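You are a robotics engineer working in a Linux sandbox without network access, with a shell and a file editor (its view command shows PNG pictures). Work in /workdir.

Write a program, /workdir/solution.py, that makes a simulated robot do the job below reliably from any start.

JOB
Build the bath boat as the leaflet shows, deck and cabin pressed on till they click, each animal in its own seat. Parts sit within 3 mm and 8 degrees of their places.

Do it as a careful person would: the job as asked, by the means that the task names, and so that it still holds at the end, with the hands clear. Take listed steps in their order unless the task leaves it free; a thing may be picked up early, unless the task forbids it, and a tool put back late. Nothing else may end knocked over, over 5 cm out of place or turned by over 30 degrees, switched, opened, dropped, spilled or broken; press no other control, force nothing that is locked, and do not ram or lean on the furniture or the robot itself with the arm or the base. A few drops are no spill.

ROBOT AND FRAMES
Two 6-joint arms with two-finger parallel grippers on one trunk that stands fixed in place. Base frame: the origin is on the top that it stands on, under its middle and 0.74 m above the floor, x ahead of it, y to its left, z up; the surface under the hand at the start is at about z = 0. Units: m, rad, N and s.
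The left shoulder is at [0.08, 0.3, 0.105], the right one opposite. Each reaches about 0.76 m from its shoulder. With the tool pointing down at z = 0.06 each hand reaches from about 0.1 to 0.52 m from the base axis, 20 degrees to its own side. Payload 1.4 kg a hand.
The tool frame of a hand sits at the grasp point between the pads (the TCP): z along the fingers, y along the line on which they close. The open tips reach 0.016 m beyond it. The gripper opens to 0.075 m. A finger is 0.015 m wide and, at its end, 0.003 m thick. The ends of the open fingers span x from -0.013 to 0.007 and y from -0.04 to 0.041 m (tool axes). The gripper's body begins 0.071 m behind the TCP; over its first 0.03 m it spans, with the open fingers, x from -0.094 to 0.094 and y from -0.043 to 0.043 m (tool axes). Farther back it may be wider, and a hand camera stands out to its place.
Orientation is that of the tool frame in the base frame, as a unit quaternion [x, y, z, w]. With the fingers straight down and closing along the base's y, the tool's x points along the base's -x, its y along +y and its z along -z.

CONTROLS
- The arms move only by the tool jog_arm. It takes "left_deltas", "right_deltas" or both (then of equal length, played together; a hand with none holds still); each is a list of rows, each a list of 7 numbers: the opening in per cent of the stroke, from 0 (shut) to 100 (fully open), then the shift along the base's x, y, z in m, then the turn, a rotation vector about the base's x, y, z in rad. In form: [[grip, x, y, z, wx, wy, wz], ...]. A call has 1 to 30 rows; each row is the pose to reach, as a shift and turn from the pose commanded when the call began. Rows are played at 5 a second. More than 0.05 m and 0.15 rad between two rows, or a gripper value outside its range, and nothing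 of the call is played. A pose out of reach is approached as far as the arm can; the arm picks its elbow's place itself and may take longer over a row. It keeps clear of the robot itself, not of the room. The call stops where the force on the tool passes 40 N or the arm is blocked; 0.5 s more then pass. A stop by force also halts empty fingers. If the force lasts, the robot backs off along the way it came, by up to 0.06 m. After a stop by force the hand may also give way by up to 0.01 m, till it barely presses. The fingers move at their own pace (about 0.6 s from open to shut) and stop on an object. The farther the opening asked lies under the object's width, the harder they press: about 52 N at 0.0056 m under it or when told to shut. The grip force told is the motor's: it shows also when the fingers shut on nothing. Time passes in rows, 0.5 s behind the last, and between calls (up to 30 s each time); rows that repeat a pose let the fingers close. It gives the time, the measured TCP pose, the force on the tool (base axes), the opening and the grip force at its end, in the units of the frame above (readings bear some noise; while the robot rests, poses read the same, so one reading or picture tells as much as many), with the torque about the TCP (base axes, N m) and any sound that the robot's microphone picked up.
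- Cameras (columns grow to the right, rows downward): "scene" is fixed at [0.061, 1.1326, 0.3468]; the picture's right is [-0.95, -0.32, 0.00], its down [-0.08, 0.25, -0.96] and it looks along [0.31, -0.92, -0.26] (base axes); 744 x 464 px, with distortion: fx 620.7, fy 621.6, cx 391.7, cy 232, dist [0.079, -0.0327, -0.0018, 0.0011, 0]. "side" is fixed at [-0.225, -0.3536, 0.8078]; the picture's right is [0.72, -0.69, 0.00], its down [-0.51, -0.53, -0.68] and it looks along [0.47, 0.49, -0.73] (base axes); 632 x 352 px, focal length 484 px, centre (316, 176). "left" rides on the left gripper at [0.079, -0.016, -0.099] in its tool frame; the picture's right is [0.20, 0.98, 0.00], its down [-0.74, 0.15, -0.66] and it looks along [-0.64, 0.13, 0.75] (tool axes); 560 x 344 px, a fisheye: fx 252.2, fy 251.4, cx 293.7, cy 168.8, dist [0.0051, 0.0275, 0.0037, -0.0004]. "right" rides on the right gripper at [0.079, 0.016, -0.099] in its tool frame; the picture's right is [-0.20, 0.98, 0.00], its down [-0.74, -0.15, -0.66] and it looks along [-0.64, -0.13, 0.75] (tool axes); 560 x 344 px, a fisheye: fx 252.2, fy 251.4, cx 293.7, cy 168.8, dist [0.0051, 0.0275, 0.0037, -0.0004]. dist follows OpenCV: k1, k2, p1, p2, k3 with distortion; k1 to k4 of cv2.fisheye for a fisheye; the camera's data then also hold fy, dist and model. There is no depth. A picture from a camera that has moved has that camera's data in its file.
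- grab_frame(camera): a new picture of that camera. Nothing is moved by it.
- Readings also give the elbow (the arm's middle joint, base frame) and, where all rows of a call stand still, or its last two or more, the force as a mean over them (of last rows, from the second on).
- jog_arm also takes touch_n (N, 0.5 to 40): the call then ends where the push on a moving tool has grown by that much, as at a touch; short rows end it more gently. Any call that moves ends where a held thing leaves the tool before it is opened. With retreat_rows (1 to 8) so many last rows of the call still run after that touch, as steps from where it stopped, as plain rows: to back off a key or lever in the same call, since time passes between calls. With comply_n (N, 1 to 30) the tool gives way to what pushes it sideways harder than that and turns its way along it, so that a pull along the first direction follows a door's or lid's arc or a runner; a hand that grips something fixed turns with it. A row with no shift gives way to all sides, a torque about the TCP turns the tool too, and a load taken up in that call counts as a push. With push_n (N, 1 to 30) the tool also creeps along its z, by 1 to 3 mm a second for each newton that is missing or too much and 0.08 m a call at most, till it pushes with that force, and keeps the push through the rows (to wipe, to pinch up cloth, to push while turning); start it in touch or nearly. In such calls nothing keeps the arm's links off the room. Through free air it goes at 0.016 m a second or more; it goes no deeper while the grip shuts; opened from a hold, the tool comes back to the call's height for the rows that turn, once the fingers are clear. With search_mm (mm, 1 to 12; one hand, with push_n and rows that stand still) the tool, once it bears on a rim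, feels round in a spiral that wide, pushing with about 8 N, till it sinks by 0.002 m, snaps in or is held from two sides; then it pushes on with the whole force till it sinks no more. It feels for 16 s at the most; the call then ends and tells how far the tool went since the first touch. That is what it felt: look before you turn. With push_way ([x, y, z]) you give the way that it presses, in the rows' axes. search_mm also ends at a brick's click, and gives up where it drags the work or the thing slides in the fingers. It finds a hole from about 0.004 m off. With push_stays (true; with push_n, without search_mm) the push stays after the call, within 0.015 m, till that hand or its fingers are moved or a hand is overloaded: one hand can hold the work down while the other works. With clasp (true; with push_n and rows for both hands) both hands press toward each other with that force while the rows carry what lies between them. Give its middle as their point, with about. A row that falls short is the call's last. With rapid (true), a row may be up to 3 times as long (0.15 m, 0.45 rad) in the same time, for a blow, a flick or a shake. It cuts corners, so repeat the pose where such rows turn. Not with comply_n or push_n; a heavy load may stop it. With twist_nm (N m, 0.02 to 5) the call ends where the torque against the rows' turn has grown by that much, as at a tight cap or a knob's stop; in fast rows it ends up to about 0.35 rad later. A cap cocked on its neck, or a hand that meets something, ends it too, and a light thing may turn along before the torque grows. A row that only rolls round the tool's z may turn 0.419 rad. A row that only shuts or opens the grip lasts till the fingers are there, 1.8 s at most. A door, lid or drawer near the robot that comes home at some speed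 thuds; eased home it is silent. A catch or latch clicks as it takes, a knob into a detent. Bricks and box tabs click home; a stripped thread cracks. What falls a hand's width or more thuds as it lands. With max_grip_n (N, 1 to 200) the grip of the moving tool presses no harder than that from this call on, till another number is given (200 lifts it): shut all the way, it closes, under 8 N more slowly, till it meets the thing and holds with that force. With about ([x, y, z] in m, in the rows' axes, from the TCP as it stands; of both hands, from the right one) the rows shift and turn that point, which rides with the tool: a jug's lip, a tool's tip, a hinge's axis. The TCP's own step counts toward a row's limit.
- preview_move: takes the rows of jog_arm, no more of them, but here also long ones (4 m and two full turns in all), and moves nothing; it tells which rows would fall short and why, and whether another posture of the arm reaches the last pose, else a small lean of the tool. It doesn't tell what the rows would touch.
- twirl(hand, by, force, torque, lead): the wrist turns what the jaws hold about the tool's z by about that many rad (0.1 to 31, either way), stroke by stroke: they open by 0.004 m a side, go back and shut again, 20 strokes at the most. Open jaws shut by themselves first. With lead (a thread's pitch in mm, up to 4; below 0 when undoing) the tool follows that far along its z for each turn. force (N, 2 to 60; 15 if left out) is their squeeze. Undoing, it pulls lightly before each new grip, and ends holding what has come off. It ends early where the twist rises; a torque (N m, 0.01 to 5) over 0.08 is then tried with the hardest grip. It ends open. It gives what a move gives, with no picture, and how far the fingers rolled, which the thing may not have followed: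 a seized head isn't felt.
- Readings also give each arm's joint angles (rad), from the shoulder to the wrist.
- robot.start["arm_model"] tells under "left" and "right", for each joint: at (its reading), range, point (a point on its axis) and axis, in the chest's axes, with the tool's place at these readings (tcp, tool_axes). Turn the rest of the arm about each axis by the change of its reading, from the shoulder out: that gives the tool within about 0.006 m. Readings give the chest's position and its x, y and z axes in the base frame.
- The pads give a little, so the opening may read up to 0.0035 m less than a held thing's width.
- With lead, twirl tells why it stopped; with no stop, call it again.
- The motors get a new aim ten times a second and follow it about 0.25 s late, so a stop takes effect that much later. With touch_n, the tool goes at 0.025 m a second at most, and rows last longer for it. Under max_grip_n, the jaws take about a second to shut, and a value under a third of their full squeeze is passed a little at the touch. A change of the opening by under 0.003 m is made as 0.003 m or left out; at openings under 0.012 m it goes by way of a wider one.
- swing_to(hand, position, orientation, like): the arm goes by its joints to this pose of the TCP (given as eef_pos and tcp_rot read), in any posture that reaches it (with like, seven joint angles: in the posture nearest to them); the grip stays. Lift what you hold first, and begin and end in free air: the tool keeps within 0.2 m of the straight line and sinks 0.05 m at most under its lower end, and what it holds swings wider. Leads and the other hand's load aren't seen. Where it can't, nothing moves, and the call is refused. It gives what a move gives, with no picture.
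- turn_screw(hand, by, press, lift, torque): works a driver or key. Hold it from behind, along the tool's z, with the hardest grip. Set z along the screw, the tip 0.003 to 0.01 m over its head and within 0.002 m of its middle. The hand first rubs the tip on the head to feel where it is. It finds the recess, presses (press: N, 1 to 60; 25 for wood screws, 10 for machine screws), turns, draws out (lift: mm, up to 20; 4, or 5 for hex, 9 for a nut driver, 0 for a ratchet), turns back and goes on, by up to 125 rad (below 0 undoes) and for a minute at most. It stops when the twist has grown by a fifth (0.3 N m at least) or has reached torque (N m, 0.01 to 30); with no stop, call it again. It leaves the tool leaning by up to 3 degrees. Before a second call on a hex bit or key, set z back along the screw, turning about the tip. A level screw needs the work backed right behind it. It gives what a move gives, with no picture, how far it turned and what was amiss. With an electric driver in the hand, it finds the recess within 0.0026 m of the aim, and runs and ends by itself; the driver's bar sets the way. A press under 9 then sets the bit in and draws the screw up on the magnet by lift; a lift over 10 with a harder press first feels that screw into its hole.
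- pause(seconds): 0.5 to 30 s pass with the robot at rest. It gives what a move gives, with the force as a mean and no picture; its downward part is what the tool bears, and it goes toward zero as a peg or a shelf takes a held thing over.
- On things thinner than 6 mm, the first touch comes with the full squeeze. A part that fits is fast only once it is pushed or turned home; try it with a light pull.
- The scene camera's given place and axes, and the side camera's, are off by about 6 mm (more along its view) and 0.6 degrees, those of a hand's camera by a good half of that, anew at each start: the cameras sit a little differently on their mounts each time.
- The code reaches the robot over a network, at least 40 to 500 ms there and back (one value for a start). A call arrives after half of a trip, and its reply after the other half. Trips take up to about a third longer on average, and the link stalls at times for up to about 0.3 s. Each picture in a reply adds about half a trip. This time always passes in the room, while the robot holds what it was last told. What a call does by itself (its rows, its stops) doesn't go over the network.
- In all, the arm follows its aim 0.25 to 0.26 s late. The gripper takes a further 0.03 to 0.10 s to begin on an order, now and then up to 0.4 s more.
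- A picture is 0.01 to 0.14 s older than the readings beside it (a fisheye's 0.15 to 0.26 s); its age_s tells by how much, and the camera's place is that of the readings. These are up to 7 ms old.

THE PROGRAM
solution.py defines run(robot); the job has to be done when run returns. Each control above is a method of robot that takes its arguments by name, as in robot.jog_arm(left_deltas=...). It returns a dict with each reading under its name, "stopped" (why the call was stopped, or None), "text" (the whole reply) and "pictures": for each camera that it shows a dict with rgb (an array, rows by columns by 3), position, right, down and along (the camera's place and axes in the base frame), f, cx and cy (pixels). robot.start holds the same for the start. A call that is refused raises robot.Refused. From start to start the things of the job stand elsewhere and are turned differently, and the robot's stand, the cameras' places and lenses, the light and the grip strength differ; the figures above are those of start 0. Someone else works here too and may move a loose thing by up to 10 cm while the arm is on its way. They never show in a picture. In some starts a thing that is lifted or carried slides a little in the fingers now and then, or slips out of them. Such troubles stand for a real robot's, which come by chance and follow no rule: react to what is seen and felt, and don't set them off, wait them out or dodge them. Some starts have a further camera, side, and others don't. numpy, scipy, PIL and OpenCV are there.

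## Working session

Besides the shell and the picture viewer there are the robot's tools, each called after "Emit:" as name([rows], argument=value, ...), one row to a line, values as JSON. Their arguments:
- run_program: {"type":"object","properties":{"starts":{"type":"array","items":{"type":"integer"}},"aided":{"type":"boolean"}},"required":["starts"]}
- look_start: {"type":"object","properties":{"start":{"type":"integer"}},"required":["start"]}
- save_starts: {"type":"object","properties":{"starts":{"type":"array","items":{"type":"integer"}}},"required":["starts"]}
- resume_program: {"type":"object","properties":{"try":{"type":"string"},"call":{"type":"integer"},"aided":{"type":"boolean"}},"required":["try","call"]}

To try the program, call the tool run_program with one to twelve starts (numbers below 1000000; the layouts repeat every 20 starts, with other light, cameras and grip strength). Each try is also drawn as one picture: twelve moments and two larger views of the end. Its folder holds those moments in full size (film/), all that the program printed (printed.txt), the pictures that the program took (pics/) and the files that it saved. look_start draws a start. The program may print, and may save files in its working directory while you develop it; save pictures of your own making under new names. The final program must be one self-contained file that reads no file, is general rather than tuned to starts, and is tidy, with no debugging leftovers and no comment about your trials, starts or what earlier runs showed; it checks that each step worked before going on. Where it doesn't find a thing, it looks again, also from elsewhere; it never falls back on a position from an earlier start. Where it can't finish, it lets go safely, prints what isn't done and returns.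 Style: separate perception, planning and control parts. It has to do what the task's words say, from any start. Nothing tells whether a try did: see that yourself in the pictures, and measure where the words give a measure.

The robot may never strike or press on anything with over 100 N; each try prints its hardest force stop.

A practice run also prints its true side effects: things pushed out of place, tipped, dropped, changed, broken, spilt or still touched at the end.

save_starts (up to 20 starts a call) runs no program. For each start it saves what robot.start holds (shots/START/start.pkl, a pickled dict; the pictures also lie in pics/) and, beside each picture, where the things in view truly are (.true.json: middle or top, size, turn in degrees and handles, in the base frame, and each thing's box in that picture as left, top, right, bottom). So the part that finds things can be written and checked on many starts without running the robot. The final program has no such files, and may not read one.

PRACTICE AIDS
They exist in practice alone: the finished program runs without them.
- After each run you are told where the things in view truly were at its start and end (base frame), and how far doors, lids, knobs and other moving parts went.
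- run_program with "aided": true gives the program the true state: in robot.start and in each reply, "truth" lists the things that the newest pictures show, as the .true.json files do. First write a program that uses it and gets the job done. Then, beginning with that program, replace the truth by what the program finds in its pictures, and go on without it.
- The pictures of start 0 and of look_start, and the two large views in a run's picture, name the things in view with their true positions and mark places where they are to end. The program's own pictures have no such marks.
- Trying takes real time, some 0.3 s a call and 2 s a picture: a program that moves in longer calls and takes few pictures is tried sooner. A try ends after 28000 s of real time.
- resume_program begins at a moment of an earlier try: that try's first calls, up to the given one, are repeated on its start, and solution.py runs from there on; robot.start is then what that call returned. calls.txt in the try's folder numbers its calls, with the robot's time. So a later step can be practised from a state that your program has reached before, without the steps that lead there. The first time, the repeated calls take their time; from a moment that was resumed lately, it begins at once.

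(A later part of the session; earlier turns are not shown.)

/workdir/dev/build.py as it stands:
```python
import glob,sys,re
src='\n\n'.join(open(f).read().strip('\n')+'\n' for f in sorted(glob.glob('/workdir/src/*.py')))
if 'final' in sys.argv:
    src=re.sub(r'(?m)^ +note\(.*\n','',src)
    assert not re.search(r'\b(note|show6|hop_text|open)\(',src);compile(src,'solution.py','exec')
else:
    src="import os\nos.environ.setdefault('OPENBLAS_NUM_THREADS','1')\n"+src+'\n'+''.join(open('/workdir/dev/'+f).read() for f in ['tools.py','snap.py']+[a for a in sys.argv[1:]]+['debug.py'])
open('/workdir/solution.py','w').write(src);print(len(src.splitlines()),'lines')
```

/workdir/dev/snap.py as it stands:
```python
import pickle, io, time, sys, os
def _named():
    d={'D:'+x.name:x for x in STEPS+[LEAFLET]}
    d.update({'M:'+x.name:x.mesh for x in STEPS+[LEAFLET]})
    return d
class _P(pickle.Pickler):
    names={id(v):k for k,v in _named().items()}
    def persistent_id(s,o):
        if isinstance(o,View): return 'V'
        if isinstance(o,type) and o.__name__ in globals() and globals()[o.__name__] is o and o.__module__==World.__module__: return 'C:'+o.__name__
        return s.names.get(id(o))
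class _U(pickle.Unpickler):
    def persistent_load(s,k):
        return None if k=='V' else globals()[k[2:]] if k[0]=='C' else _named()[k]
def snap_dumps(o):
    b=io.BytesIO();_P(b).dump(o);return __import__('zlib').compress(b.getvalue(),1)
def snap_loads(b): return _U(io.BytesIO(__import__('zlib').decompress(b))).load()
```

View /workdir/dev/m.png

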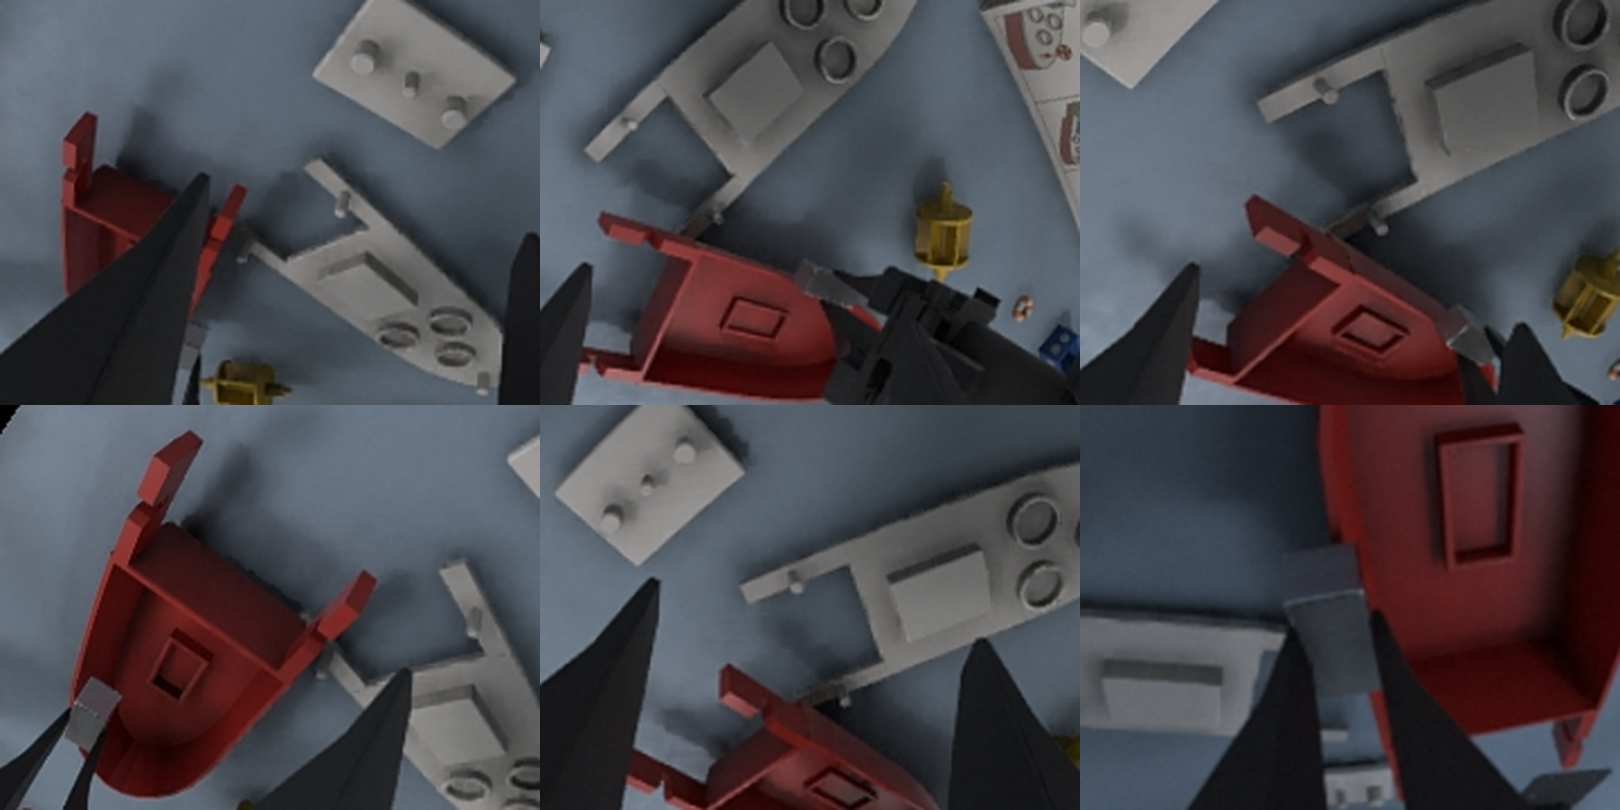

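```bash
cd /workdir; cat src/36_world.py
```

```text
# ======================================================================================
# Perception: the world as the cameras show it
# ======================================================================================

MOUNT_DOUBT = spread(3.5, 0.35)  # how far a hand's camera may sit from its given place


def joints_read(sign, angles, position):
    """The joints as read, sharpened by the finer reading of the tool's position."""
    joints = np.delete(angles, 2)
    frames = link_frames(sign, joints)
    moves = joint_twists(sign, frames)[:3]
    gap = position - frames[6, :3, 3]
    return joints + moves.T @ np.linalg.solve(moves @ moves.T + 0.02 * np.eye(3), gap)


def table_colour(view):
    """The bluest of the pale colours that cover much of the work zone."""
    pixels = np.stack(np.meshgrid(np.arange(0, view.width, 5), np.arange(0, view.height, 5)), -1)
    colours = cv2.blur(view.rgb, (5, 5))[::5, ::5]
    ground = ground_points(view, view.rays(pixels) @ view.pose[:3, :3].T, 0)
    colours = colours[view.shows(pixels) & in_work_zone(ground) & (colours.mean(-1) > 45)]
    tints = colour_features(colours / 128)[:, :2]
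    blueness = tints[:, 1] - tints[:, 0]
    company = cKDTree(tints).query_ball_point(tints, 0.006, return_length=True) * (blueness < 0.2)
    tint = tints[np.argmax(np.where(company > 0.25 * company.max(), blueness, -1))]
    for _ in range(8):
        alike = norm(tints - tint) < 0.012
        tint = tints[alike].mean(0)
    return colours[alike].mean(0) / colours[alike].mean() * np.percentile(colours[alike].mean(1), 60)


class Camera(Node):
    def __init__(self, belief, picture, arm=None):
        seen_from = View(picture).pose
        if arm is None:
            super().__init__(belief, None, seen_from, spread(8, 0.7))
        else:
            self.mount = invert(ideal_tool(arm.sign, arm.joints)) @ seen_from
            super().__init__(belief, arm, self.mount, MOUNT_DOUBT)
        self.white, self.pictures, self.view = None, 0, None

    def doubt_at(self, point):
        """How far off a thing at this point may seem, from the doubt about the camera alone."""
        return self.belief.doubt(lever(np.eye(3), point - self.frame[:3, 3]) @ self.jacobian())

    def develop(self, picture):
        self.view = view = View(picture)
        if self.parent is not None:
            arm = self.parent
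            joints = ideal_joints(arm.sign, view.pose @ invert(self.mount))
            if np.all(np.abs(joints - arm.joints) < 0.1):
                arm.read(joints, arm.drive)
        view.pose = self.frame
        if self.white is None:
            self.white = table_colour(view)
        view.colour = view.rgb / self.white
        self.pictures += 1
        return view


class Thing(Node):
    """A part: loose on the table, held by an arm, or sitting on another part."""

    def __init__(self, belief, design):
        super().__init__(belief, None, np.eye(4), spread(0, 0))
        self.design, self.name, self.mesh = design, design.name, design.mesh
        self.found = False
        self.touched = False  # whether a hand, or what it holds, may be moving it
        self.stray = 0.0  # how far from its last place it is sought lying anyhow, if it is lost
        self.dislike = dict.fromkeys(SIDES, 0.0)  # for each arm and grasp, how badly it and its like have done
        self.taken_from = np.eye(4)  # where it was last picked up
        self.denials = 0  # how many pictures in a row have spoken against it
        self.repeats = 0  # how many pictures have shown it sitting in the fingers as it does now
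        self.forget_turns()

    def forget_turns(self):
        self.turn_votes = np.zeros(12 // (self.design.turns or 12))
        self.turn_views = np.zeros((1, 3))  # whence its turns were compared, scaled by sharpness

    def rename_turn(self, turn):
        """Take it that the thing is turned about its own upright axis from where it was believed."""
        self.local, self.turn_views = self.local @ turn, self.turn_views @ turn[:3, :3]

    @property
    def root(self):
        return self.parent.root if isinstance(self.parent, Thing) else self

    @property
    def loose(self):
        return self.found and self.parent is None

    @property
    def held(self):
        return isinstance(self.parent, ArmModel)

    @property
    def seated(self):
        return isinstance(self.parent, Thing)

    @property
    def upright(self):
        return self.frame[2, 2] > 0.97

    @property
    def rest(self):
        """The steady way to lie on the table that is most like the way in which it lies, or last lay."""
        frame = self.taken_from if self.held else self.frame
        return self.mesh.rests[np.argmax(self.mesh.rests[:, 2, :3] @ frame[2, :3])]

    @property
    def bottom(self):
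        return carry(self.frame, self.mesh.corners)[:, 2].min()

    @property
    def perched(self):
        """Whether it lies loose on another part."""
        return self.loose and self.bottom > 3 * MM

    @property
    def footprint(self):
        points = carry(self.frame, self.mesh.corners)
        return points[points[:, 2] < points[:, 2].min() + 3 * MM, :2]

    def engulfs(self, other):
        """Whether another thing is believed to be, to a good part, inside this one."""
        points = carry(invert(self.frame) @ other.frame, other.mesh.dots(3 * MM))
        return np.mean(self.mesh.distance(points) == 0) > 0.05

    def play(self, millimetres, degrees):
        """The covariance of a chance movement, which keeps an upright thing on the table."""
        if self.held:
            arm = lever(self.parent.frame[:3, :3], self.frame[:3, 3] - self.parent.frame[:3, 3])
            return arm @ spread(millimetres * np.array([1, 0.1, 1]), degrees * np.array([0.3, 1.5, 0.3])) @ arm.T
        if self.loose and not self.touched and self.frame[2, 2] > 0.999 and abs(self.frame[2, 3]) < 1 * MM:
            return spread((millimetres, millimetres, 0), (0, 0, degrees))
        return spread(millimetres, degrees)

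    def lay(self, millimetres, degrees):
        """Take it that the thing has come to rest upright on the table."""
        self.hand_to(None, 0)
        kept = np.eye(len(self.belief.cov))[self.span] * np.array([[1, 1, 0, 0, 0, 1]]).T
        self.belief.restate(self.span, kept, lying(millimetres, degrees))
        self.local = pose(rot_z(heading(self.local)), self.local[:3, 3] * [1, 1, 0])
        self.touched = False

    def lose(self):
        self.hand_to(None, 0)
        self.found, self.touched, self.stray = False, False, 0.14


@dataclasses.dataclass(eq=False)
class Guess:
    """Something that has been sighted, but not often or well enough to be relied on."""

    mesh: Mesh
    frame: np.ndarray
    evidence: float = 0.0
    best: float = 0.0


@functools.lru_cache(4)
def joined(members):
    """One mesh for several parts, given as pairs of a mesh and its flattened pose in the first."""
    def moved(kind):
        return [placed(solid, np.reshape(at, (4, 4))[:3, :3], np.reshape(at, (4, 4))[:3, 3] / MM)
                for mesh, at in members for solid in getattr(mesh, kind)]
    return members[0][0] if len(members) == 1 else Mesh(moved("solids"), moved("vague"))


class World:
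    """The arms, the cameras and the things, kept up to date from readings and pictures."""

    def __init__(self, start):
        self.belief = Belief()
        self.arms = {side: ArmModel(self.belief, side, self.joints_in(start, side), start[side + "_width"])
                     for side in SIDES}
        self.cameras = {name: Camera(self.belief, picture, self.arms.get(name))
                        for name, picture in start["pictures"].items()}
        self.parts = {design.name: Thing(self.belief, design) for design in STEPS}
        self.leaflet = Thing(self.belief, LEAFLET)
        self.table, self.guesses = TableMap(), []
        self.leaflet_views, self.recent = [], []  # the latest backdrops, while something is sought

    @staticmethod
    def joints_in(reply, side):
        return joints_read(SIDES[side], reply[side + "_joint angles"], reply[side + "_eef_pos"])

    def read(self, reply, commands):
        for side, arm in self.arms.items():
            joints = self.joints_in(reply, side)
            arm.read(joints, np.clip((commands[side] - joints) / 0.005, -1, 1))
            arm.width = reply[side + "_width"]

    def other(self, arm):
        return next(other for other in self.arms.values() if other is not arm)

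    @property
    def things(self):
        return [thing for thing in (self.leaflet, *self.parts.values()) if thing.root.found]

    @property
    def missing(self):
        return [part for part in self.parts.values() if not part.found]

    def before_wall(self, points):
        """How far points lie on this side of the wall behind the leaflet."""
        if not self.leaflet.found:
            return np.ones(points.shape[:-1])
        return WALL_GAP - (points - self.leaflet.frame[:3, 3]) @ rot_z(heading(self.leaflet.frame))[:, 0]

    def may_hold_parts(self, points):
        return in_work_zone(points) & (self.before_wall(points) > -0.02)

    def may_hold(self, part, points):
        """Which points a lost part may have got to."""
        near = norm((points - part.frame[:3, 3])[..., :2]) < part.stray + part.mesh.radius
        return near & self.may_hold_parts(points)

    def group(self, root):
        return [root] + [part for part in self.parts.values() if part.root is root and part is not root]

    def whole_mesh(self, root):
        """The mesh of a part together with all that sits on it."""
        back = invert(root.frame)
        return joined(tuple((part.mesh, tuple((back @ part.frame).round(3).ravel() + 0.0))
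                            for part in self.group(root)))

    def bodies(self, without=()):
        """Every known body as a mesh with its frame; leaving out an arm leaves out its fingers."""
        bodies = [(thing.mesh, thing.frame) for thing in self.things if thing not in without]
        for arm in self.arms.values():
            bodies += [*zip(LINKS, arm.links), (PALM, arm.frame)]
            bodies += [(mesh, arm.frame @ shift(y=sign * arm.width / 2))
                       for mesh, sign in zip(FINGERS, BOTH) if arm not in without]
        return bodies + [(POST, np.eye(4))]

    def observe(self, name, picture):
        """Take in a picture. Returns the fit of each thing that it bears out."""
        look = Look(self, self.cameras[name], picture)
        self._forget_a_little(look.camera)
        if look.camera.pictures <= 8 and name in SIDES and self.arms[name].held is None:
            look.calibrate_mount()
        if not self.leaflet.found or sum(camera.pictures for camera in self.cameras.values()) < 10:
            self._find_leaflet(look.view)
        else:
            self.leaflet_views = []
        look.track()
        if self.missing:
            look.search()
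        if not self.missing:
            self.recent = []
        self.guesses = [guess for guess in self.guesses if guess.evidence > 0 and self.missing]
        return look

    def _find_leaflet(self, view):
        """Place the leaflet by the latest views together: one alone often shows too little of it."""
        leaflet = self.leaflet
        self.leaflet_views = self.leaflet_views[-8:] + [Backdrop(view, self.bodies([leaflet]))]
        frame = find_leaflet(self.leaflet_views, leaflet.frame if leaflet.found else None)
        if frame is not None:
            leaflet.put(None, frame, lying(20, 4))
            leaflet.found = True

    def _forget_a_little(self, camera):
        """Keep the belief open to correction, most of all while it rests on few pictures."""
        share = 0.015 + 0.15 / camera.pictures
        if camera.parent is not None:
            span = camera.parent.span
            self.belief.cov[span, span] += np.diag(share * ArmModel.DOUBT) ** 2
        for part in self.parts.values():
            if part.loose:
                part.loosen(part.play(0.15 + 3 * share, 0.1 + 3 * share))


def seat_of(world, part):
    return world.parts[part.design.base].frame @ shift(*np.array(part.design.seat) * MM)


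class Look:
    """The work on one picture."""

    def __init__(self, world, camera, picture):
        self.world, self.camera, self.belief = world, camera, world.belief
        self.view = camera.develop(picture)
        self.fits = {}  # the things that the picture bears out
        self.denied = []  # the things that should show well, and don't
        self.rough = {}  # where things roughly show, in the camera's frame

    def calibrate_mount(self):
        """Find how a hand's camera sits, from the empty fingers that it shows."""
        arm = self.camera.parent
        jacobian = Node.jacobian_against(arm, self.camera)
        others, mesh, prior = self.world.bodies([arm]), gripper_mesh(round(arm.width, 4)), self.belief.doubt(jacobian)
        fit = Fit(self.view, others, mesh, arm.frame, prior)
        moves = [np.eye(4)] + [align(self.view, others, [(mesh, arm.frame)], prior + MOUNT_DOUBT) for _ in range(3)]
        rival = max((Fit(self.view, others, mesh, arm.frame, prior + MOUNT_DOUBT, move @ arm.frame, (9, 6, 4, 3, 2))
                     for move in moves), key=lambda fit: fit.support)
        if rival.support > max(fit.support + 0.06, 0.35):
            note("mount", round(fit.support, 2), round(rival.support, 2), show6(rival.step))
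            self.camera.loosen(MOUNT_DOUBT)
            fit = rival
        if fit.support > 0.35:
            self._update(jacobian, fit)

    def track(self):
        """Fit every known thing in view; give up those that are plainly no longer there."""
        world = self.world
        sizes = {thing: self._size(thing) for thing in world.things}
        seen = sorted((thing for thing in sizes if sizes[thing] > 70),
                      key=lambda thing: (thing is world.leaflet, -sizes[thing]))
        self._align([thing for thing in seen if thing.root.loose and thing is not world.leaflet][:6])
        for root in dict.fromkeys(thing.root for thing in seen):
            members = [thing for thing in seen if thing.root is root]
            if self._follow(members[0]) or root is not world.leaflet and self._recover(root, members[0]):
                root.denials = 0
                for thing in members[1:]:
                    thing.denials = 0 if self._follow(thing) else thing.denials + (thing in self.denied)
            elif root.loose and not root.touched and root.denials > 2:
                root.lose()

    def _align(self, things):
        """If the camera's own pose is in doubt, first find roughly where all things show."""
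        if len(things) > 1:
            first, prior = things[0], self._prior(things[0])
            if blur(self.view, first.mesh, first.frame, prior)[1] > 2:
                move = align(self.view, self.world.bodies(things),
                             [(thing.mesh, thing.frame) for thing in things], prior)
                self.rough = {thing: invert(self.view.pose) @ move @ thing.frame for thing in things}

    def _size(self, thing):
        _, _, shown, size = sighting(self.view, self.world.bodies([thing]), thing.mesh, thing.frame)
        return size * (shown[:INNER_POINTS].mean() > 0.15)

    def _prior(self, thing):
        return self.belief.doubt(thing.jacobian_against(self.camera))

    def _update(self, jacobian, fit, weight=1.0):
        self.belief.update(jacobian, *(weight * term for term in fit.measurement()))
        self.view.pose = self.camera.frame

    def _follow(self, thing):
        """Fit a thing where it is believed to be."""
        others = self.world.bodies([thing])
        guess = self.view.pose @ self.rough[thing] if thing in self.rough else None
        fit = Fit(self.view, others, thing.mesh, thing.frame, self._prior(thing), guess)
        if guess is not None and not fit.good:
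            fit = Fit(self.view, others, thing.mesh, thing.frame, fit.prior)
        if thing.root.held or thing.root.touched:
            fit = self._allow_for_shift(thing, fit)
        if fit.size > 250 and fit.fill > 0.1 and fit.shown > 0.5:
            fit = self._compare_turns(thing, fit)
        if fit.good:
            same_view = thing.parent is not None and thing.parent is self.camera.parent
            thing.repeats = (thing.repeats + 1) * same_view
            self._update(thing.jacobian_against(self.camera), fit, max(thing.repeats, 1) ** -2.0)
            self.fits[thing] = fit
        elif fit.plain:
            self.denied.append(thing)
        return fit.good

    def _allow_for_shift(self, thing, fit):
        """Loosen a thing that is being handled if the picture says that it has shifted."""
        root = thing.root
        if any(other.root is root for other in self.fits):
            return fit
        play = root.play(2.5, min(4, 0.25 / root.mesh.radius))
        arm = lever(np.eye(3), thing.frame[:3, 3] - root.frame[:3, 3])
        wide = Fit(self.view, fit.others, thing.mesh, thing.frame, fit.prior + arm @ play @ arm.T,
                   fit.frame, (6, 3, 2))
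        odds = wide.evidence(wide.prior) - wide.evidence(fit.prior)
        note("shift" if odds > 2 else "", thing.name, round(odds, 1), round(fit.support, 2), round(wide.support, 2), show6(wide.step))
        gain = 0.06 if thing.mesh.mirrors else -0.02  # what a mirror shows is easily taken for its edges
        if not wide.good or wide.support < fit.support + gain or odds < (8 if root.held else 2):
            return fit
        root.loosen(play)
        root.repeats = 0
        return wide

    def _compare_turns(self, thing, fit):
        """A small part's outline says little about the way it faces: let its paints decide."""
        eye = unit(carry(invert(thing.frame), self.view.pose[:3, 3])) * fit.scale
        if (thing.design.turns == ROUND or thing.mesh.radius > 0.05
                or np.max(thing.turn_views @ eye) > 0.85 * fit.scale ** 2):
            return fit
        axis = np.r_[0, 0, 0, thing.frame[:3, 2]]
        doubt = thing.play(1.5, 0) + np.outer(axis, axis) * (12 * DEG) ** 2
        turns = pose(rot_z(np.arange(len(thing.turn_votes)) * 30 * DEG))
        rivals = [Fit(self.view, fit.others, thing.mesh, frame, fit.prior + doubt, frame, (3, 2))
                  for frame in fit.frame @ turns]
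        scores = np.array([rival.painted() + 0.5 * fit.size * rival.support for rival in rivals])
        thing.turn_votes += (scores - scores.max()) / (fit.size + 500)
        thing.turn_views = np.r_[thing.turn_views, [eye]]
        best = np.argmax(thing.turn_votes + 0.005 * np.eye(len(turns))[0])
        if best == 0 or not rivals[best].good:
            return fit
        note("turn", thing.name, best, thing.turn_votes.round(3))
        thing.rename_turn(turns[best])
        thing.turn_votes = np.roll(thing.turn_votes, -best)
        thing.loosen(doubt)
        return Fit(self.view, fit.others, thing.mesh, thing.frame, self._prior(thing), rivals[best].frame)

    def _recover(self, root, largest):
        """Fit a thing, with all that sits on it, that has shifted a little."""
        play = root.play(6, min(12, 0.5 / root.mesh.radius))
        others, mesh = self.world.bodies(self.world.group(root)), self.world.whole_mesh(root)
        fit = Fit(self.view, others, mesh, root.frame, self._prior(root) + play)
        if not fit.good or fit.shown < 0.3 or fit.support < 0.35:
            if largest in self.denied and (fit.plain or largest is root):
                root.denials += 1 + (fit.size > 2000) + 2 * (fit.fill < 0)
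            return False
        note("recovered", root.name, show6(fit.step))
        root.loosen(play)
        root.repeats = 0
        self._update(root.jacobian_against(self.camera), fit)
        self.fits[largest] = fit
        self.denied = [thing for thing in self.denied if thing is not largest]
        return True

    def search(self):
        """Look for the missing parts, and believe in those that have been sighted well enough."""
        world = self.world
        bodies, unsighted = world.bodies(), list(world.guesses)
        for fit in self._finds(bodies):
            part = next((part for part in world.missing if world.whole_mesh(part) is fit.mesh), None)
            fallen = part is not None and part.stray > 0
            guess = self._add_sighting(fit, 0.015 if fallen else 0.045)
            needed = 2.2 if fallen or fit.mesh.mirrors else 1.2
            unsighted = [other for other in unsighted if other is not guess]
            if part and self.camera.parent and guess.evidence > needed and fit.weight > 0.5:
                self._adopt(part, fit)
                world.guesses.remove(guess)
        for guess in unsighted:
            _, _, shown, size = sighting(self.view, bodies, guess.mesh, guess.frame)
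            guess.evidence -= (shown.mean() > 0.8) * min(size / 500, 1)

    def _finds(self, bodies):
        """Yield fits of what the known bodies don't account for: upright, or anyhow near where it was lost."""
        world, backdrop = self.world, Backdrop(self.view, bodies)
        world.table.take_in(backdrop)
        fallen = [part for part in world.missing if part.stray]
        meshes = dict.fromkeys(world.whole_mesh(part) for part in world.parts.values() if part.parent is None)
        for fit in Search(backdrop, world.may_hold_parts, self.camera.doubt_at).finds(meshes):
            if not any(world.may_hold(part, fit.frame[:3, 3]) for part in fallen if world.whole_mesh(part) is fit.mesh):
                yield fit
        if fallen:
            parts = [part for part in world.parts.values() if part.root.loose]
            supports = [(part.mesh, part.frame) for part in parts]
            world.recent = world.recent[-3:] + [Backdrop(self.view, world.bodies(parts))]
            world.recent[-1].add(supports, bare=False)
        for part in fallen:
            part.stray += 0.01
            seats = [seat_of(world, part) for base in parts if base.name == part.design.base]
            search = FallenSearch(world.recent, Relief(supports), seats, functools.partial(world.may_hold, part),
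                                  self.camera.doubt_at)
            yield from search.finds([world.whole_mesh(part)])

    def _add_sighting(self, fit, reach):
        """Add a sighting to the guess that it agrees with, or to a new one."""
        def apart(guess):
            return norm(carry(guess.frame - fit.frame, fit.mesh.middle)) + (guess.mesh is not fit.mesh)

        guess = min(self.world.guesses, key=apart, default=None)
        if guess is None or apart(guess) > reach:
            guess = Guess(fit.mesh, fit.frame)
            self.world.guesses.append(guess)
        guess.evidence += fit.weight
        if fit.weight >= guess.best:
            guess.frame, guess.best = fit.frame, fit.weight
        return guess

    def _adopt(self, thing, fit):
        """Bring a newly found thing into the belief."""
        seen = unrolled(thing.mesh, fit.frame) if thing.design.rolls else fit.frame
        upright = not thing.stray or standing(seen)
        frame = pose(rot_z(heading(seen)), seen[:3, 3] * [1, 1, 0]) if upright else seen
        thing.put(None, frame, lying(30, 20) if upright else spread((10, 10, 2.5), 8))
        thing.found, thing.denials = True, 0
        thing.forget_turns()
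        self.fits[thing] = Fit(self.view, self.world.bodies(self.world.group(thing)), fit.mesh, frame,
                               self._prior(thing), seen, (3, 2))
        self._update(thing.jacobian_against(self.camera), self.fits[thing])
        for other in self.world.parts.values():
            if other is not thing and other.loose and not thing.stray and thing.engulfs(other):
                note("mistaken", other.name, "for", thing.name)
                other.found = False
```

```bash
cd /workdir; cat src/34_fit.py src/35_detect.py; cat dev/inject.py | head -30
```

```text
# ======================================================================================
# Perception: fitting a model to a picture
# ======================================================================================

RANDOM = np.random.default_rng(0)


class Backdrop:
    """What the bodies that are already known hide or account for in a view."""

    STRIDE = 3

    def __init__(self, view, bodies):
        self.view, self.bodies = view, []
        columns, rows = (np.arange(1, n + 1, self.STRIDE) for n in (view.width, view.height))
        self.pixels = np.minimum(np.stack(np.meshgrid(columns, rows), -1),
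                                 (view.width - 1, view.height - 1))
        self.sight_lines = view.rays(self.pixels)
        self.depth = np.where(view.shows(self.pixels), np.inf, 0)
        self.taken = np.zeros(self.depth.shape, bool)
        self.add(bodies)

    @property
    def rays(self):
        return self.sight_lines @ self.view.pose[:3, :3].T

    def add(self, bodies, bare=True):
        """Bodies that may not be bare account only for the pixels that have their colours."""
        depth, paint, _ = (a.reshape(self.depth.shape) for a in cast_scene(
            bodies, self.view.pose[:3, 3], self.rays.reshape(-1, 3)))
        self.depth, self.bodies = np.minimum(self.depth, depth), self.bodies + bodies
        self.taken |= np.isfinite(depth) & bare
        for each in np.unique(paint[np.isfinite(depth)]):
            alike = self.view.gains(each, self.pixels) > 0
            self.taken |= ndimage.binary_dilation(paint == each, iterations=2) & alike

    def locate(self, points):
        """For points in the camera's frame: pixel, cell, and whether nothing hides them."""
        pixels = np.clip(self.view.project(points) + 0.5, 0, self.pixels[-1, -1]).astype(np.intp)
        cell = pixels[..., 1] // self.STRIDE, pixels[..., 0] // self.STRIDE
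        return pixels, cell, (self.depth[cell] > norm(points) - 4 * MM) & (points[..., 2] > 0)

    def shows(self, points):
        return self.locate(carry(invert(self.view.pose), points))[2]

    def table_votes(self, points):
        """1 for each point that shows the table's colour, -1 for another, 0 if it is hidden."""
        pixels, cell, shown = self.locate(carry(invert(self.view.pose), points))
        return np.sign(self.view.gains(TABLE, pixels)) * (shown & ~self.taken[cell])

    def scores(self, mesh, frames, unseen=0.0):
        """How many more pixels speak for each pose of a mesh than against it."""
        in_camera = invert(self.view.pose) @ frames
        points, paints, area = mesh.looks_from(invert(in_camera)[:, :3, 3])
        points = carry(in_camera, points)
        pixels, cell, shown = self.locate(points)
        gain = self.view.gains(paints, pixels)
        gain = np.where(self.taken[cell], np.minimum(gain, 0), gain)
        area = area[:, None] * (self.view.focal[0] / np.maximum(norm(points), 0.02)) ** 2
        own = np.mean((np.where(shown, gain, unseen) * area)[:, :INNER_POINTS], 1)
        spill = np.mean((np.where(shown, np.maximum(gain, 0), 0) * area)[:, INNER_POINTS:], 1)
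        return own - 0.8 * spill


def anneal(score, starts, noise, rounds=9, crowd=160, settle=np.asarray):
    """Climb from poses to the best-scoring ones, by random steps that shrink."""
    frames, scores = starts, score(starts)
    for scale in 0.68 ** np.arange(rounds):
        best = np.argsort(-scores)[:max(3, round(24 * scale))]
        frames, scores = frames[best], scores[best]
        steps = scale * RANDOM.standard_normal((crowd, 6)) * (RANDOM.random((crowd, 6)) < 0.7)
        tried = settle(nudge(frames[np.arange(crowd) % len(frames)], steps @ noise))
        frames, scores = np.concatenate([frames, tried]), np.r_[scores, score(tried)]
    return frames[np.argmax(scores)], scores.max()


def sighting(view, others, mesh, frame):
    """A mesh's sample points in a view: pixels, paints, which of them show, and its size in pixels."""
    eye = view.pose[:3, 3]
    points, paints, area = mesh.looks_from(carry(invert(frame), eye))
    points = carry(frame, points)
    pixels, distance = view.pixels(points), norm(points - eye)
    shown = view.shows(pixels)
    if shown.any():
        _, met, owner = cast_scene([(mesh, frame)] + others, eye, unit(points - eye))
        shown[:INNER_POINTS] &= owner[:INNER_POINTS] == 0
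        shown[INNER_POINTS:] &= owner[INNER_POINTS:] < 0
        paints = np.where(owner == 0, met, paints)
    size = area * np.mean((shown * (view.focal[0] / np.maximum(distance, 0.02)) ** 2)[:INNER_POINTS])
    return (pixels + 0.5).astype(np.intp), paints, shown, size


def blur(view, mesh, frame, prior):
    """A view's scale (px/m) at a mesh, and by how many pixels the mesh's outline may be off."""
    scale = view.focal[0] / max(norm(carry(frame, mesh.middle) - view.pose[:3, 3]), 0.1)
    return scale, scale * math.sqrt(np.trace(prior[:3, :3]) / 2 + np.trace(prior[3:, 3:]) * mesh.radius ** 2 / 3)


def align(view, others, bodies, prior):
    """The common move, within the prior of the first, that lays bodies on their colours in a view."""
    backdrop, start = Backdrop(view, others), bodies[0][1]
    sharpness, noise = np.linalg.inv(prior + spread(0.2, 0.1)), root(prior)
    sizes = [sighting(view, [], *body)[3] + 100 for body in bodies]

    def score(frames):
        steps, moves = difference(frames, start), frames @ invert(start)
        return (sum(backdrop.scores(mesh, moves @ frame) / size for (mesh, frame), size in zip(bodies, sizes))
                - 0.01 * np.sum(steps @ sharpness * steps, 1))

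    starts = nudge(start, 1.4 * RANDOM.standard_normal((500, 6)) @ noise)
    return anneal(score, starts, 0.6 * noise)[0] @ invert(start)


class Fit:
    """The pose at which a view shows a mesh, given a prior pose and covariance and other bodies."""

    def __init__(self, view, others, mesh, frame, prior, guess=None, reaches=None):
        self.view, self.others, self.mesh, self.start, self.prior = view, others, mesh, frame, prior
        self.frame = frame if guess is None else guess
        self.scale, off = blur(view, mesh, frame, prior)
        if guess is None and off > 3:
            self.frame = align(view, others, [(mesh, frame)], prior) @ frame
        for reach in reaches or ((5, 3, 2) if off > 1.5 else (3.5, 2)):
            self._follow_edges(reach)
        self._judge()

    def _follow_edges(self, reach):
        edges = Edges(self.view, self.others + [(self.mesh, self.frame)], len(self.others), reach)
        to_camera, axes = invert(self.view.pose), self.view.pose[:3, :3]
        error = math.hypot(0.3, 0.15 * MM * self.scale)
        for tolerance in np.geomspace(0.6 * reach, 0.7, 5):
            residuals, weights, slopes, _ = edges.pull(to_camera @ self.frame, tolerance)
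            slopes = slopes @ axes.T
            rows = np.c_[slopes, np.cross(edges.points @ self.frame[:3, :3].T, slopes)]
            weights = weights / (1 + weights.sum() / 60) / error ** 2
            self.information = rows.T * weights @ rows
            self.pull = (rows.T @ (weights * residuals)
                         + self.information @ difference(self.frame, self.start))
            self.step = self.prior @ np.linalg.solve(np.eye(6) + self.information @ self.prior, self.pull)
            self.frame = nudge(self.start, self.step)
        self.edges = edges
        self.outline, self.support = 4 * edges.weights.sum(), edges.support(to_camera @ self.frame)

    def _judge(self):
        pixels, paints, shown, self.size = sighting(self.view, self.others, self.mesh, self.frame)
        self.shown = shown[:INNER_POINTS].mean()
        inner, outer = (np.flatnonzero(shown & ((np.arange(len(shown)) < INNER_POINTS) == on))
                        for on in (True, False))
        self.fill = self.view.gains(paints[inner], pixels[inner]).sum() / max(len(inner), 1)
        self.on_table = (np.sum(self.view.gains(TABLE, pixels[outer]) > 0) + 1) / (len(outer) + 1)
        self.merit = self.size * (self.fill + self.support - 0.5)
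        self.surprise = self.step @ np.linalg.solve(self.prior + spread(0.1, 0.05), self.step)

    @property
    def good(self):
        """Whether the mesh is there. Clear edges make up for colours that a shadow has dulled."""
        return self.support > 0.28 and self.fill > 0.1 - 3 * (self.support - 0.28) and self.surprise < 30

    @property
    def plain(self):
        """Whether the mesh should be plain to see, were it there."""
        return self.shown > 0.6 and self.size > 250 and self.scale * MM > 0.55

    @property
    def weight(self):
        """How much this sighting counts towards believing in a thing."""
        return (min(self.scale * MM / 0.7, 1.3) * self.shown * np.clip(5 * self.support - 1.2, 0, 1.2)
                * np.clip(2.5 * self.on_table - 1, 0.2, 1))

    def painted(self):
        """The sum, over all pixels that the mesh covers, of how well they match its paints."""
        corners = self.view.pixels(carry(self.frame, self.mesh.corners))
        low, high = corners.min(0).astype(int), corners.max(0).astype(int) + 2
        stride = max(1, round(math.sqrt(np.prod(high - low)) / 60))
        pixels = np.mgrid[low[0]:high[0]:stride, low[1]:high[1]:stride].reshape(2, -1).T
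        pixels = pixels[self.view.shows(pixels)]
        _, paint, owner = cast_scene([(self.mesh, self.frame)] + self.others, self.view.pose[:3, 3],
                                     self.view.rays(pixels) @ self.view.pose[:3, :3].T)
        return self.view.gains(paint[owner == 0], pixels[owner == 0]).sum() * stride ** 2

    def evidence(self, prior):
        """The log likelihood, but for a constant, of what was seen under another prior."""
        information, pull = self.measurement()
        mixed = np.eye(6) + information @ prior
        return (pull @ prior @ np.linalg.solve(mixed, pull) - np.linalg.slogdet(mixed)[1]) / 2

    def measurement(self):
        """Information and pull, no surer than the models are exact."""
        floor = spread(0.12, 0.15 * MM / self.mesh.radius / DEG + 0.04)
        if self.mesh is LEAFLET.mesh:
            floor = spread(25, 4)
        elif self.mesh.mirrors:
            floor = 9 * floor + 6 * np.linalg.inv(self.information + np.linalg.inv(spread(5, 10)))
        trust = np.clip((self.support - 0.2) / 0.25, 0.2, 1) ** 2 / max(self.surprise / 10, 1)
        damping = trust * np.linalg.inv(np.eye(6) + self.information @ floor)
        return damping @ self.information, damping @ self.pull

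# ======================================================================================
# Perception: finding things that are not yet known
# ======================================================================================

WORK_RADIUS = 0.76
WALL_GAP = 0.135  # from the middle of the leaflet to the wall that it stands before


def lying(millimetres, degrees):
    """The covariance of a thing that is known to stand on the table."""
    return spread((millimetres, millimetres, 0.15), (0.1, 0.1, degrees))


def standing(frame):
    """Whether a thing with this pose stands upright on the table."""
    return frame[2, 2] > 0.99 and frame[2, 3] < 3 * MM


def unrolled(mesh, frame):
    """The pose of a wheel, turned about its axle until it is as upright as it can be."""
    turn = pose(rot_y(math.atan2(frame[2, 0], frame[2, 2])))
    return frame @ shift(*mesh.middle) @ turn @ shift(*-mesh.middle)


def in_work_zone(points):
    aside = np.abs(points[..., 1]) - foot_of(1)[1, 3]
    return (np.hypot(points[..., 0] - foot_of(1)[0, 3], aside) < WORK_RADIUS) & (points[..., 0] > -0.25)


def ground_points(view, rays, height):
    """Where rays meet a level plane; far away if they don't."""
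    eye = view.pose[:3, 3]
    return eye + rays * (np.maximum(eye[2] - height, 0) / np.maximum(-rays[..., 2], 1e-3))[..., None]


def largest_patch(mask):
    labels, count = ndimage.label(mask, np.ones((3, 3)))
    return labels == 1 + np.argmax(np.bincount(labels.ravel())[1:]) if count else mask


def lined_up(backdrop, patch, mesh, frames):
    """The poses shifted sideways, each so that some point of the mesh shows in a patch of the view."""
    count = len(frames)
    rays = RANDOM.choice(backdrop.rays[patch], count)
    points = mesh.looks_from(mesh.middle - np.einsum("ki,kij->kj", rays, frames[:, :3, :3]))[0]
    anchors = carry(frames, points[np.arange(count), RANDOM.integers(INNER_POINTS, size=count), None])[:, 0]
    return pose(None, ground_points(backdrop.view, rays, anchors[:, 2]) - anchors) @ frames


def any_headings(count):
    return pose(rot_z(RANDOM.uniform(0, 2 * np.pi, count)))


def steps_for(mesh, tilt):
    """The size of the steps by which the pose of a mesh is sought, with a tilt in degrees."""
    reach = 2 + 0.2 * mesh.radius / MM
    return root(spread((reach, reach, 0), (tilt, tilt, 25)))


def on_leaflet(across, up):
    """Points in the plane of the leaflet's face, which spans -1 to 1 across and 0 to 1 up."""
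    across, up = (np.ravel(share) for share in np.meshgrid(across, up))
    return np.c_[152.5 * up - 96.5, 210 * across, 265 * up] * MM


def leaflet_votes(backdrop, frames):
    """How well a view bears out poses of the leaflet: print on it, none beside it, table before it."""
    in_camera = invert(backdrop.view.pose) @ frames

    def gains(paint, points):
        pixels, cell, shown = backdrop.locate(carry(in_camera, points))
        return backdrop.view.gains(paint, pixels) * (shown & ~backdrop.taken[cell])

    face = on_leaflet(np.linspace(-0.92, 0.92, 10), np.linspace(0.05, 0.93, 6))
    beside = np.r_[on_leaflet((-1.15, 1.15), np.linspace(0.1, 1, 7)), on_leaflet(np.linspace(-1, 1, 8), 1.13)]
    before = on_leaflet(np.linspace(-0.95, 0.95, 12), 0) - (0.018, 0, 0)
    facing = (invert(in_camera)[:, :3, 3] - face[0]) @ np.cross(face[-1] - face[0], face[1] - face[0]) > 0
    return (facing * gains(PRINT, face).mean(1) - gains(TABLE, face).clip(0).mean(1)
            - 0.8 * gains(PRINT, beside).clip(0).mean(1) + 0.5 * gains(TABLE, before).mean(1))


def find_leaflet(backdrops, believed, count=4000):
    """The pose of the leaflet that several views bear out best, if clearly better than the believed one."""
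    def votes(frames):
        return sum(leaflet_votes(backdrop, frames) for backdrop in backdrops)

    bearing, turn, distance = RANDOM.uniform((-2, -1.3, 0.3), (2, 1.3, 1), (count, 3)).T
    frames = pose(rot_z(bearing + turn), rot_z(bearing)[..., 0] * distance[:, None])
    frame, score = anneal(votes, frames, root(spread((50, 50, 0), (0, 0, 10))), crowd=250)
    return frame if score > 0.3 + (0.3 if believed is None else 1.05 * votes(believed[None])[0]) else None


class Search:
    """Goes through the patches of a view that nothing accounts for, to find upright things."""

    PATCHES = 24

    def __init__(self, backdrop, allowed, camera_doubt):
        self.backdrop, self.camera_doubt = backdrop, camera_doubt
        self.view = view = backdrop.view
        self.open = (allowed(ground_points(view, backdrop.rays, 0.02)) & view.shows(backdrop.pixels)
                     & (view.gains(TABLE, backdrop.pixels) < 0.5))

    def finds(self, meshes):
        """Yield a fit for each thing found, taking the largest patches first."""
        masks = {mesh: np.any([self.view.gains(paint, self.backdrop.pixels) > 0.3
                               for paint in mesh.main_paints], 0) for mesh in meshes}
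        for _ in range(self.PATCHES):
            free = self.open & ~self.backdrop.taken
            patch = max((largest_patch(mask & free) for mask in masks.values()), key=np.sum)
            if patch.sum() < 4:
                return
            fit = self._explain(patch, [mesh for mesh in meshes if np.sum(masks[mesh] & patch) > 0.3 * patch.sum()])
            if fit is not None:
                self.backdrop.add([(fit.mesh, fit.frame)])
                yield fit
            if np.mean(self.backdrop.taken[patch]) < 0.15:
                self.open &= ~patch

    def _explain(self, patch, rivals):
        """The fit of the mesh that best accounts for a patch, if any does."""
        proposals = [(*anneal(functools.partial(self.backdrop.scores, mesh, unseen=-0.2),
                              lined_up(self.backdrop, patch, mesh, any_headings(300)), steps_for(mesh, 0),
                              rounds=7, crowd=120), mesh) for mesh in rivals]
        best = min(max(score for _, score, _ in proposals), patch.sum() * Backdrop.STRIDE ** 2)
        fits = [Fit(self.view, self.backdrop.bodies, mesh, frame, self.camera_doubt(frame[:3, 3]) + lying(3, 10), frame)
                for frame, score, mesh in proposals if score > max(0.7 * best, 12)]
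        return max(filter(self._is_new, fits), key=lambda fit: fit.merit, default=None)

    def _is_new(self, fit):
        """Whether a fit shows a thing, and not one that is known."""
        return (fit.support > 0.28 and fit.fill > 0.1 and fit.on_table > 0.3
                and all(norm((fit.frame - frame)[:3, 3]) > 0.012 for mesh, frame in fit.others if mesh is fit.mesh))


class Relief:
    """How high some things stand over the table."""

    CORNER, CELL, SHAPE = (-0.4, -1.2), 2 * MM, (750, 1200)

    def __init__(self, bodies):
        self.heights = np.zeros(self.SHAPE, np.float32)
        for mesh, frame in bodies:
            points = carry(frame, mesh.dots(0.8 * self.CELL))
            np.maximum.at(self.heights, self._cells(points), points[:, 2])

    def _cells(self, points):
        cells = np.clip((points[..., :2] - self.CORNER) / self.CELL, 0, np.subtract(self.SHAPE, 1)).astype(np.intp)
        return cells[..., 0], cells[..., 1]

    def settle(self, mesh, frames):
        """The poses raised or lowered until the mesh lies on what is under it."""
        points = carry(frames, mesh.dots(2 * MM + mesh.radius / 15))
        return pose(None, np.outer(np.max(self.heights[self._cells(points)] - points[..., 2], 1), UP)) @ frames

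    def props(self, mesh, frame):
        """Whether there is anything under a mesh that it could lean on."""
        return self.heights[self._cells(carry(frame, mesh.dots(3 * MM)))].any()


class FallenSearch(Search):
    """Finds a thing that may lie anyhow, also on other things, with the help of the views before."""

    PATCHES = 5

    def __init__(self, backdrops, relief, seats, allowed, camera_doubt):
        super().__init__(backdrops[-1], allowed, camera_doubt)
        self.backdrops, self.relief, self.seats = backdrops, relief, seats

    def _explain(self, patch, rivals):
        mesh, = rivals
        proposals = self._propose(mesh, patch)
        best = max(score for _, score in proposals)
        refined = [self._refine(mesh, frame) for frame, score in proposals if score > max(0.5 * best, 12)]
        fit, merit = max(refined, key=lambda pair: pair[1], default=(None, 0))
        note("      rivals", [(round(m), round(f.frame[2, 2], 2)) for f, m in refined], [round(max(s, -999)) for _, s in proposals])
        return fit if merit > 0 and self._is_new(fit) else None

    def _propose(self, mesh, patch, count=900):
        """Poses that account for a patch, with their scores: upright, at rest, tilted or in the seat."""
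        def score(frames):
            total = sum(backdrop.scores(mesh, frames, -0.2 * (backdrop is self.backdrop))
                        for backdrop in self.backdrops)
            return np.where(mesh.mirrors & (frames[:, 2, 2] < 0.7), -np.inf, total)

        settle, proposals = functools.partial(self.relief.settle, mesh), []
        for rests, tilt in [(mesh.rests[:1], 0), (mesh.rests[:1], 8)] + [(mesh.rests, tilt) for tilt in (0, 0, 12, 50)]:
            heights = RANDOM.uniform(-0.05, 0.09, count).clip(0)
            frames = pose(rot_exp(RANDOM.normal(0, tilt * DEG, (count, 3))), np.outer(heights, UP))
            frames = lined_up(self.backdrop, patch, mesh, frames @ any_headings(count) @ RANDOM.choice(rests, count))
            proposals.append(anneal(score, settle(frames), steps_for(mesh, tilt / 2.5), 8, 120, settle))
        return proposals + [anneal(score, seat @ pose(rot_z(np.arange(24) * 15 * DEG)), root(spread(1, 4)), 4)
                            for seat in self.seats]

    def _refine(self, mesh, frame):
        """Fit a mesh to each view in turn, twice over. Returns the last fit and the merit of all."""
        doubt, fits = spread(2, 8), []
        for backdrop in self.backdrops * 2:
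            fit = Fit(backdrop.view, backdrop.bodies, mesh, frame, doubt + spread(0.7, 1), frame, (5, 3, 2))
            fits.append(fit)
            if fit.support > 0.2:
                frame, doubt = fit.frame, np.linalg.inv(np.linalg.inv(fit.prior) + fit.information)
        fits = fits[len(self.backdrops):]
        merit = sum(fit.outline * (fit.support - 0.15 + 0.2 * fit.fill) for fit in fits)
        denied = np.mean([fit.support < 0.22 for fit in fits if fit.plain] or [0]) > 0.4
        if denied or mesh.mirrors and frame[2, 2] < 0.97 and not self.relief.props(mesh, frame):
            return fits[-1], 0
        lift = abs(frame[2, 3] - self.relief.settle(mesh, frame[None])[0, 2, 3])
        return fits[-1], merit * (1 + 0.05 * standing(frame)) / (1 + lift / 0.1)


def depth_within(sides, points):
    """How far points lie within a convex outline, seen from above."""
    return functools.reduce(np.minimum, (-(points[..., :2] @ side[:2]) - side[2] for side in sides))


class TableMap:
    """Where the table has been seen."""

    CELL = 0.01

    def __init__(self):
        x, y = np.meshgrid(np.arange(-0.5, 1.1, self.CELL), np.arange(-1.2, 1.2, self.CELL), indexing="ij")
        self.points = np.stack([x, y, np.zeros_like(x)], -1)
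        self.votes = np.zeros(x.shape)
        self.known = np.array([(x, 0.33 * sign) for x in (0.03, 0.1) for sign in BOTH] + [(0, 0)])  # what it bears
        self.sides = ConvexHull(self.known).equations

    def take_in(self, backdrop):
        gap = self.points - backdrop.view.pose[:3, 3]
        self.votes += backdrop.table_votes(self.points) * np.minimum(-gap[..., 2] / norm(gap) ** 3, 5)
        top = largest_patch(ndimage.binary_opening(self.votes > 0.1, np.ones((3, 3))))
        self.sides = ConvexHull(np.r_[self.points[top][:, :2], self.known]).equations

    def inside(self, points):
        """How far points lie within what looks like the table."""
        return depth_within(self.sides, points)

    def surely_inside(self, points, things):
        """How far points lie within the ground between all that stands or stood on the table."""
        ground = np.concatenate([self.known] + [thing.footprint for thing in things if thing.loose])
        return depth_within(ConvexHull(ground).equations, points)
import sys
FAULT=dict(left=3,p=0.3,rng=np.random.default_rng(int(time.time())))
_follow0=Driver.follow
def _follow1(s,arm,rows):
    rng=FAULT['rng']
    if arm.held and sys._getframe(1).f_code.co_name=='travel' and len(rows)>3 and FAULT['left']>0 and rng.random()<FAULT['p']:
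        FAULT['left']-=1;k=rng.integers(1,len(rows)+1)
        _follow0(s,arm,rows[:k]);note('INJECT',arm.held.name,(arm.held.frame[:3,3]/MM).round())
        s.set_fingers(arm,arm.grip+0.014);s.set_fingers(arm,0)
    _follow0(s,arm,rows)
Driver.follow=_follow1
```

```bash
cd /workdir/dev; python3 build.py
```

```text
3542 lines
```

Emit:
run_program(starts=[330], aided=true)

```text
start 330: the program ran to its end; ended at 1159 s after 518 calls; force stops 0; side effects: none; picture: runs/057_start330/film.png
truly, at the start (base frame, m): boat hull middle [0.293, -0.279, 0.02], turned -3.0 degrees; ballast weight middle [0.31, -0.722, 0.008], turned -179.0 degrees; paddle wheel middle [0.359, -0.16, 0.022], turned 138.0 degrees; wheel hood middle [0.499, -0.576, 0.008], turned 101.0 degrees; cabin roof middle [0.245, 0.178, 0.012], turned -173.0 degrees; boat funnel middle [0.224, -0.509, 0.017], turned 41.0 degrees; boat funnel middle [0.352, -0.578, 0.017], turned -11.0 degrees; flag mast middle [0.474, -0.646, 0.034], turned -174.0 degrees; toy lifebuoy middle [0.389, -0.375, 0.005], turned 121.0 degrees; toy lion middle [0.239, -0.64, 0.026], turned -33.0 degrees; toy giraffe middle [0.375, -0.688, 0.035], turned 125.0 degrees; toy fox middle [0.234, -0.461, 0.027], turned -38.0 degrees; boat deck middle [0.369, 0.042, 0.013], turned -9.0 degrees; boat cabin middle [0.395, -0.515, 0.017], turned -100.0 degrees
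truly, at the end (base frame, m): boat hull middle [0.19, -0.054, 0.02], turned -60.0 degrees; ballast weight middle [0.195, -0.063, 0.012], turned -60.0 degrees; paddle wheel middle [0.136, 0.038, 0.03], turned -60.0 degrees; wheel hood middle [0.136, 0.038, 0.053], turned 120.0 degrees; cabin roof middle [0.171, -0.021, 0.085], turned 120.0 degrees; boat funnel middle [0.182, -0.04, 0.102], turned 159.0 degrees; boat funnel middle [0.16, -0.002, 0.102], turned 111.0 degrees; flag mast middle [0.167, -0.014, 0.119], turned -60.0 degrees; toy lifebuoy middle [0.243, -0.146, 0.05], turned 166.0 degrees; toy lion middle [0.222, -0.109, 0.071], turned -59.0 degrees; toy giraffe middle [0.221, -0.064, 0.08], turned -59.0 degrees; toy fox middle [0.184, -0.086, 0.072], turned -60.0 degrees; boat deck middle [0.19, -0.054, 0.048], turned -60.0 degrees; boat cabin middle [0.171, -0.021, 0.062], turned 120.0 degrees
The boat is built.
cpu 158 calls 518 rss 382
```

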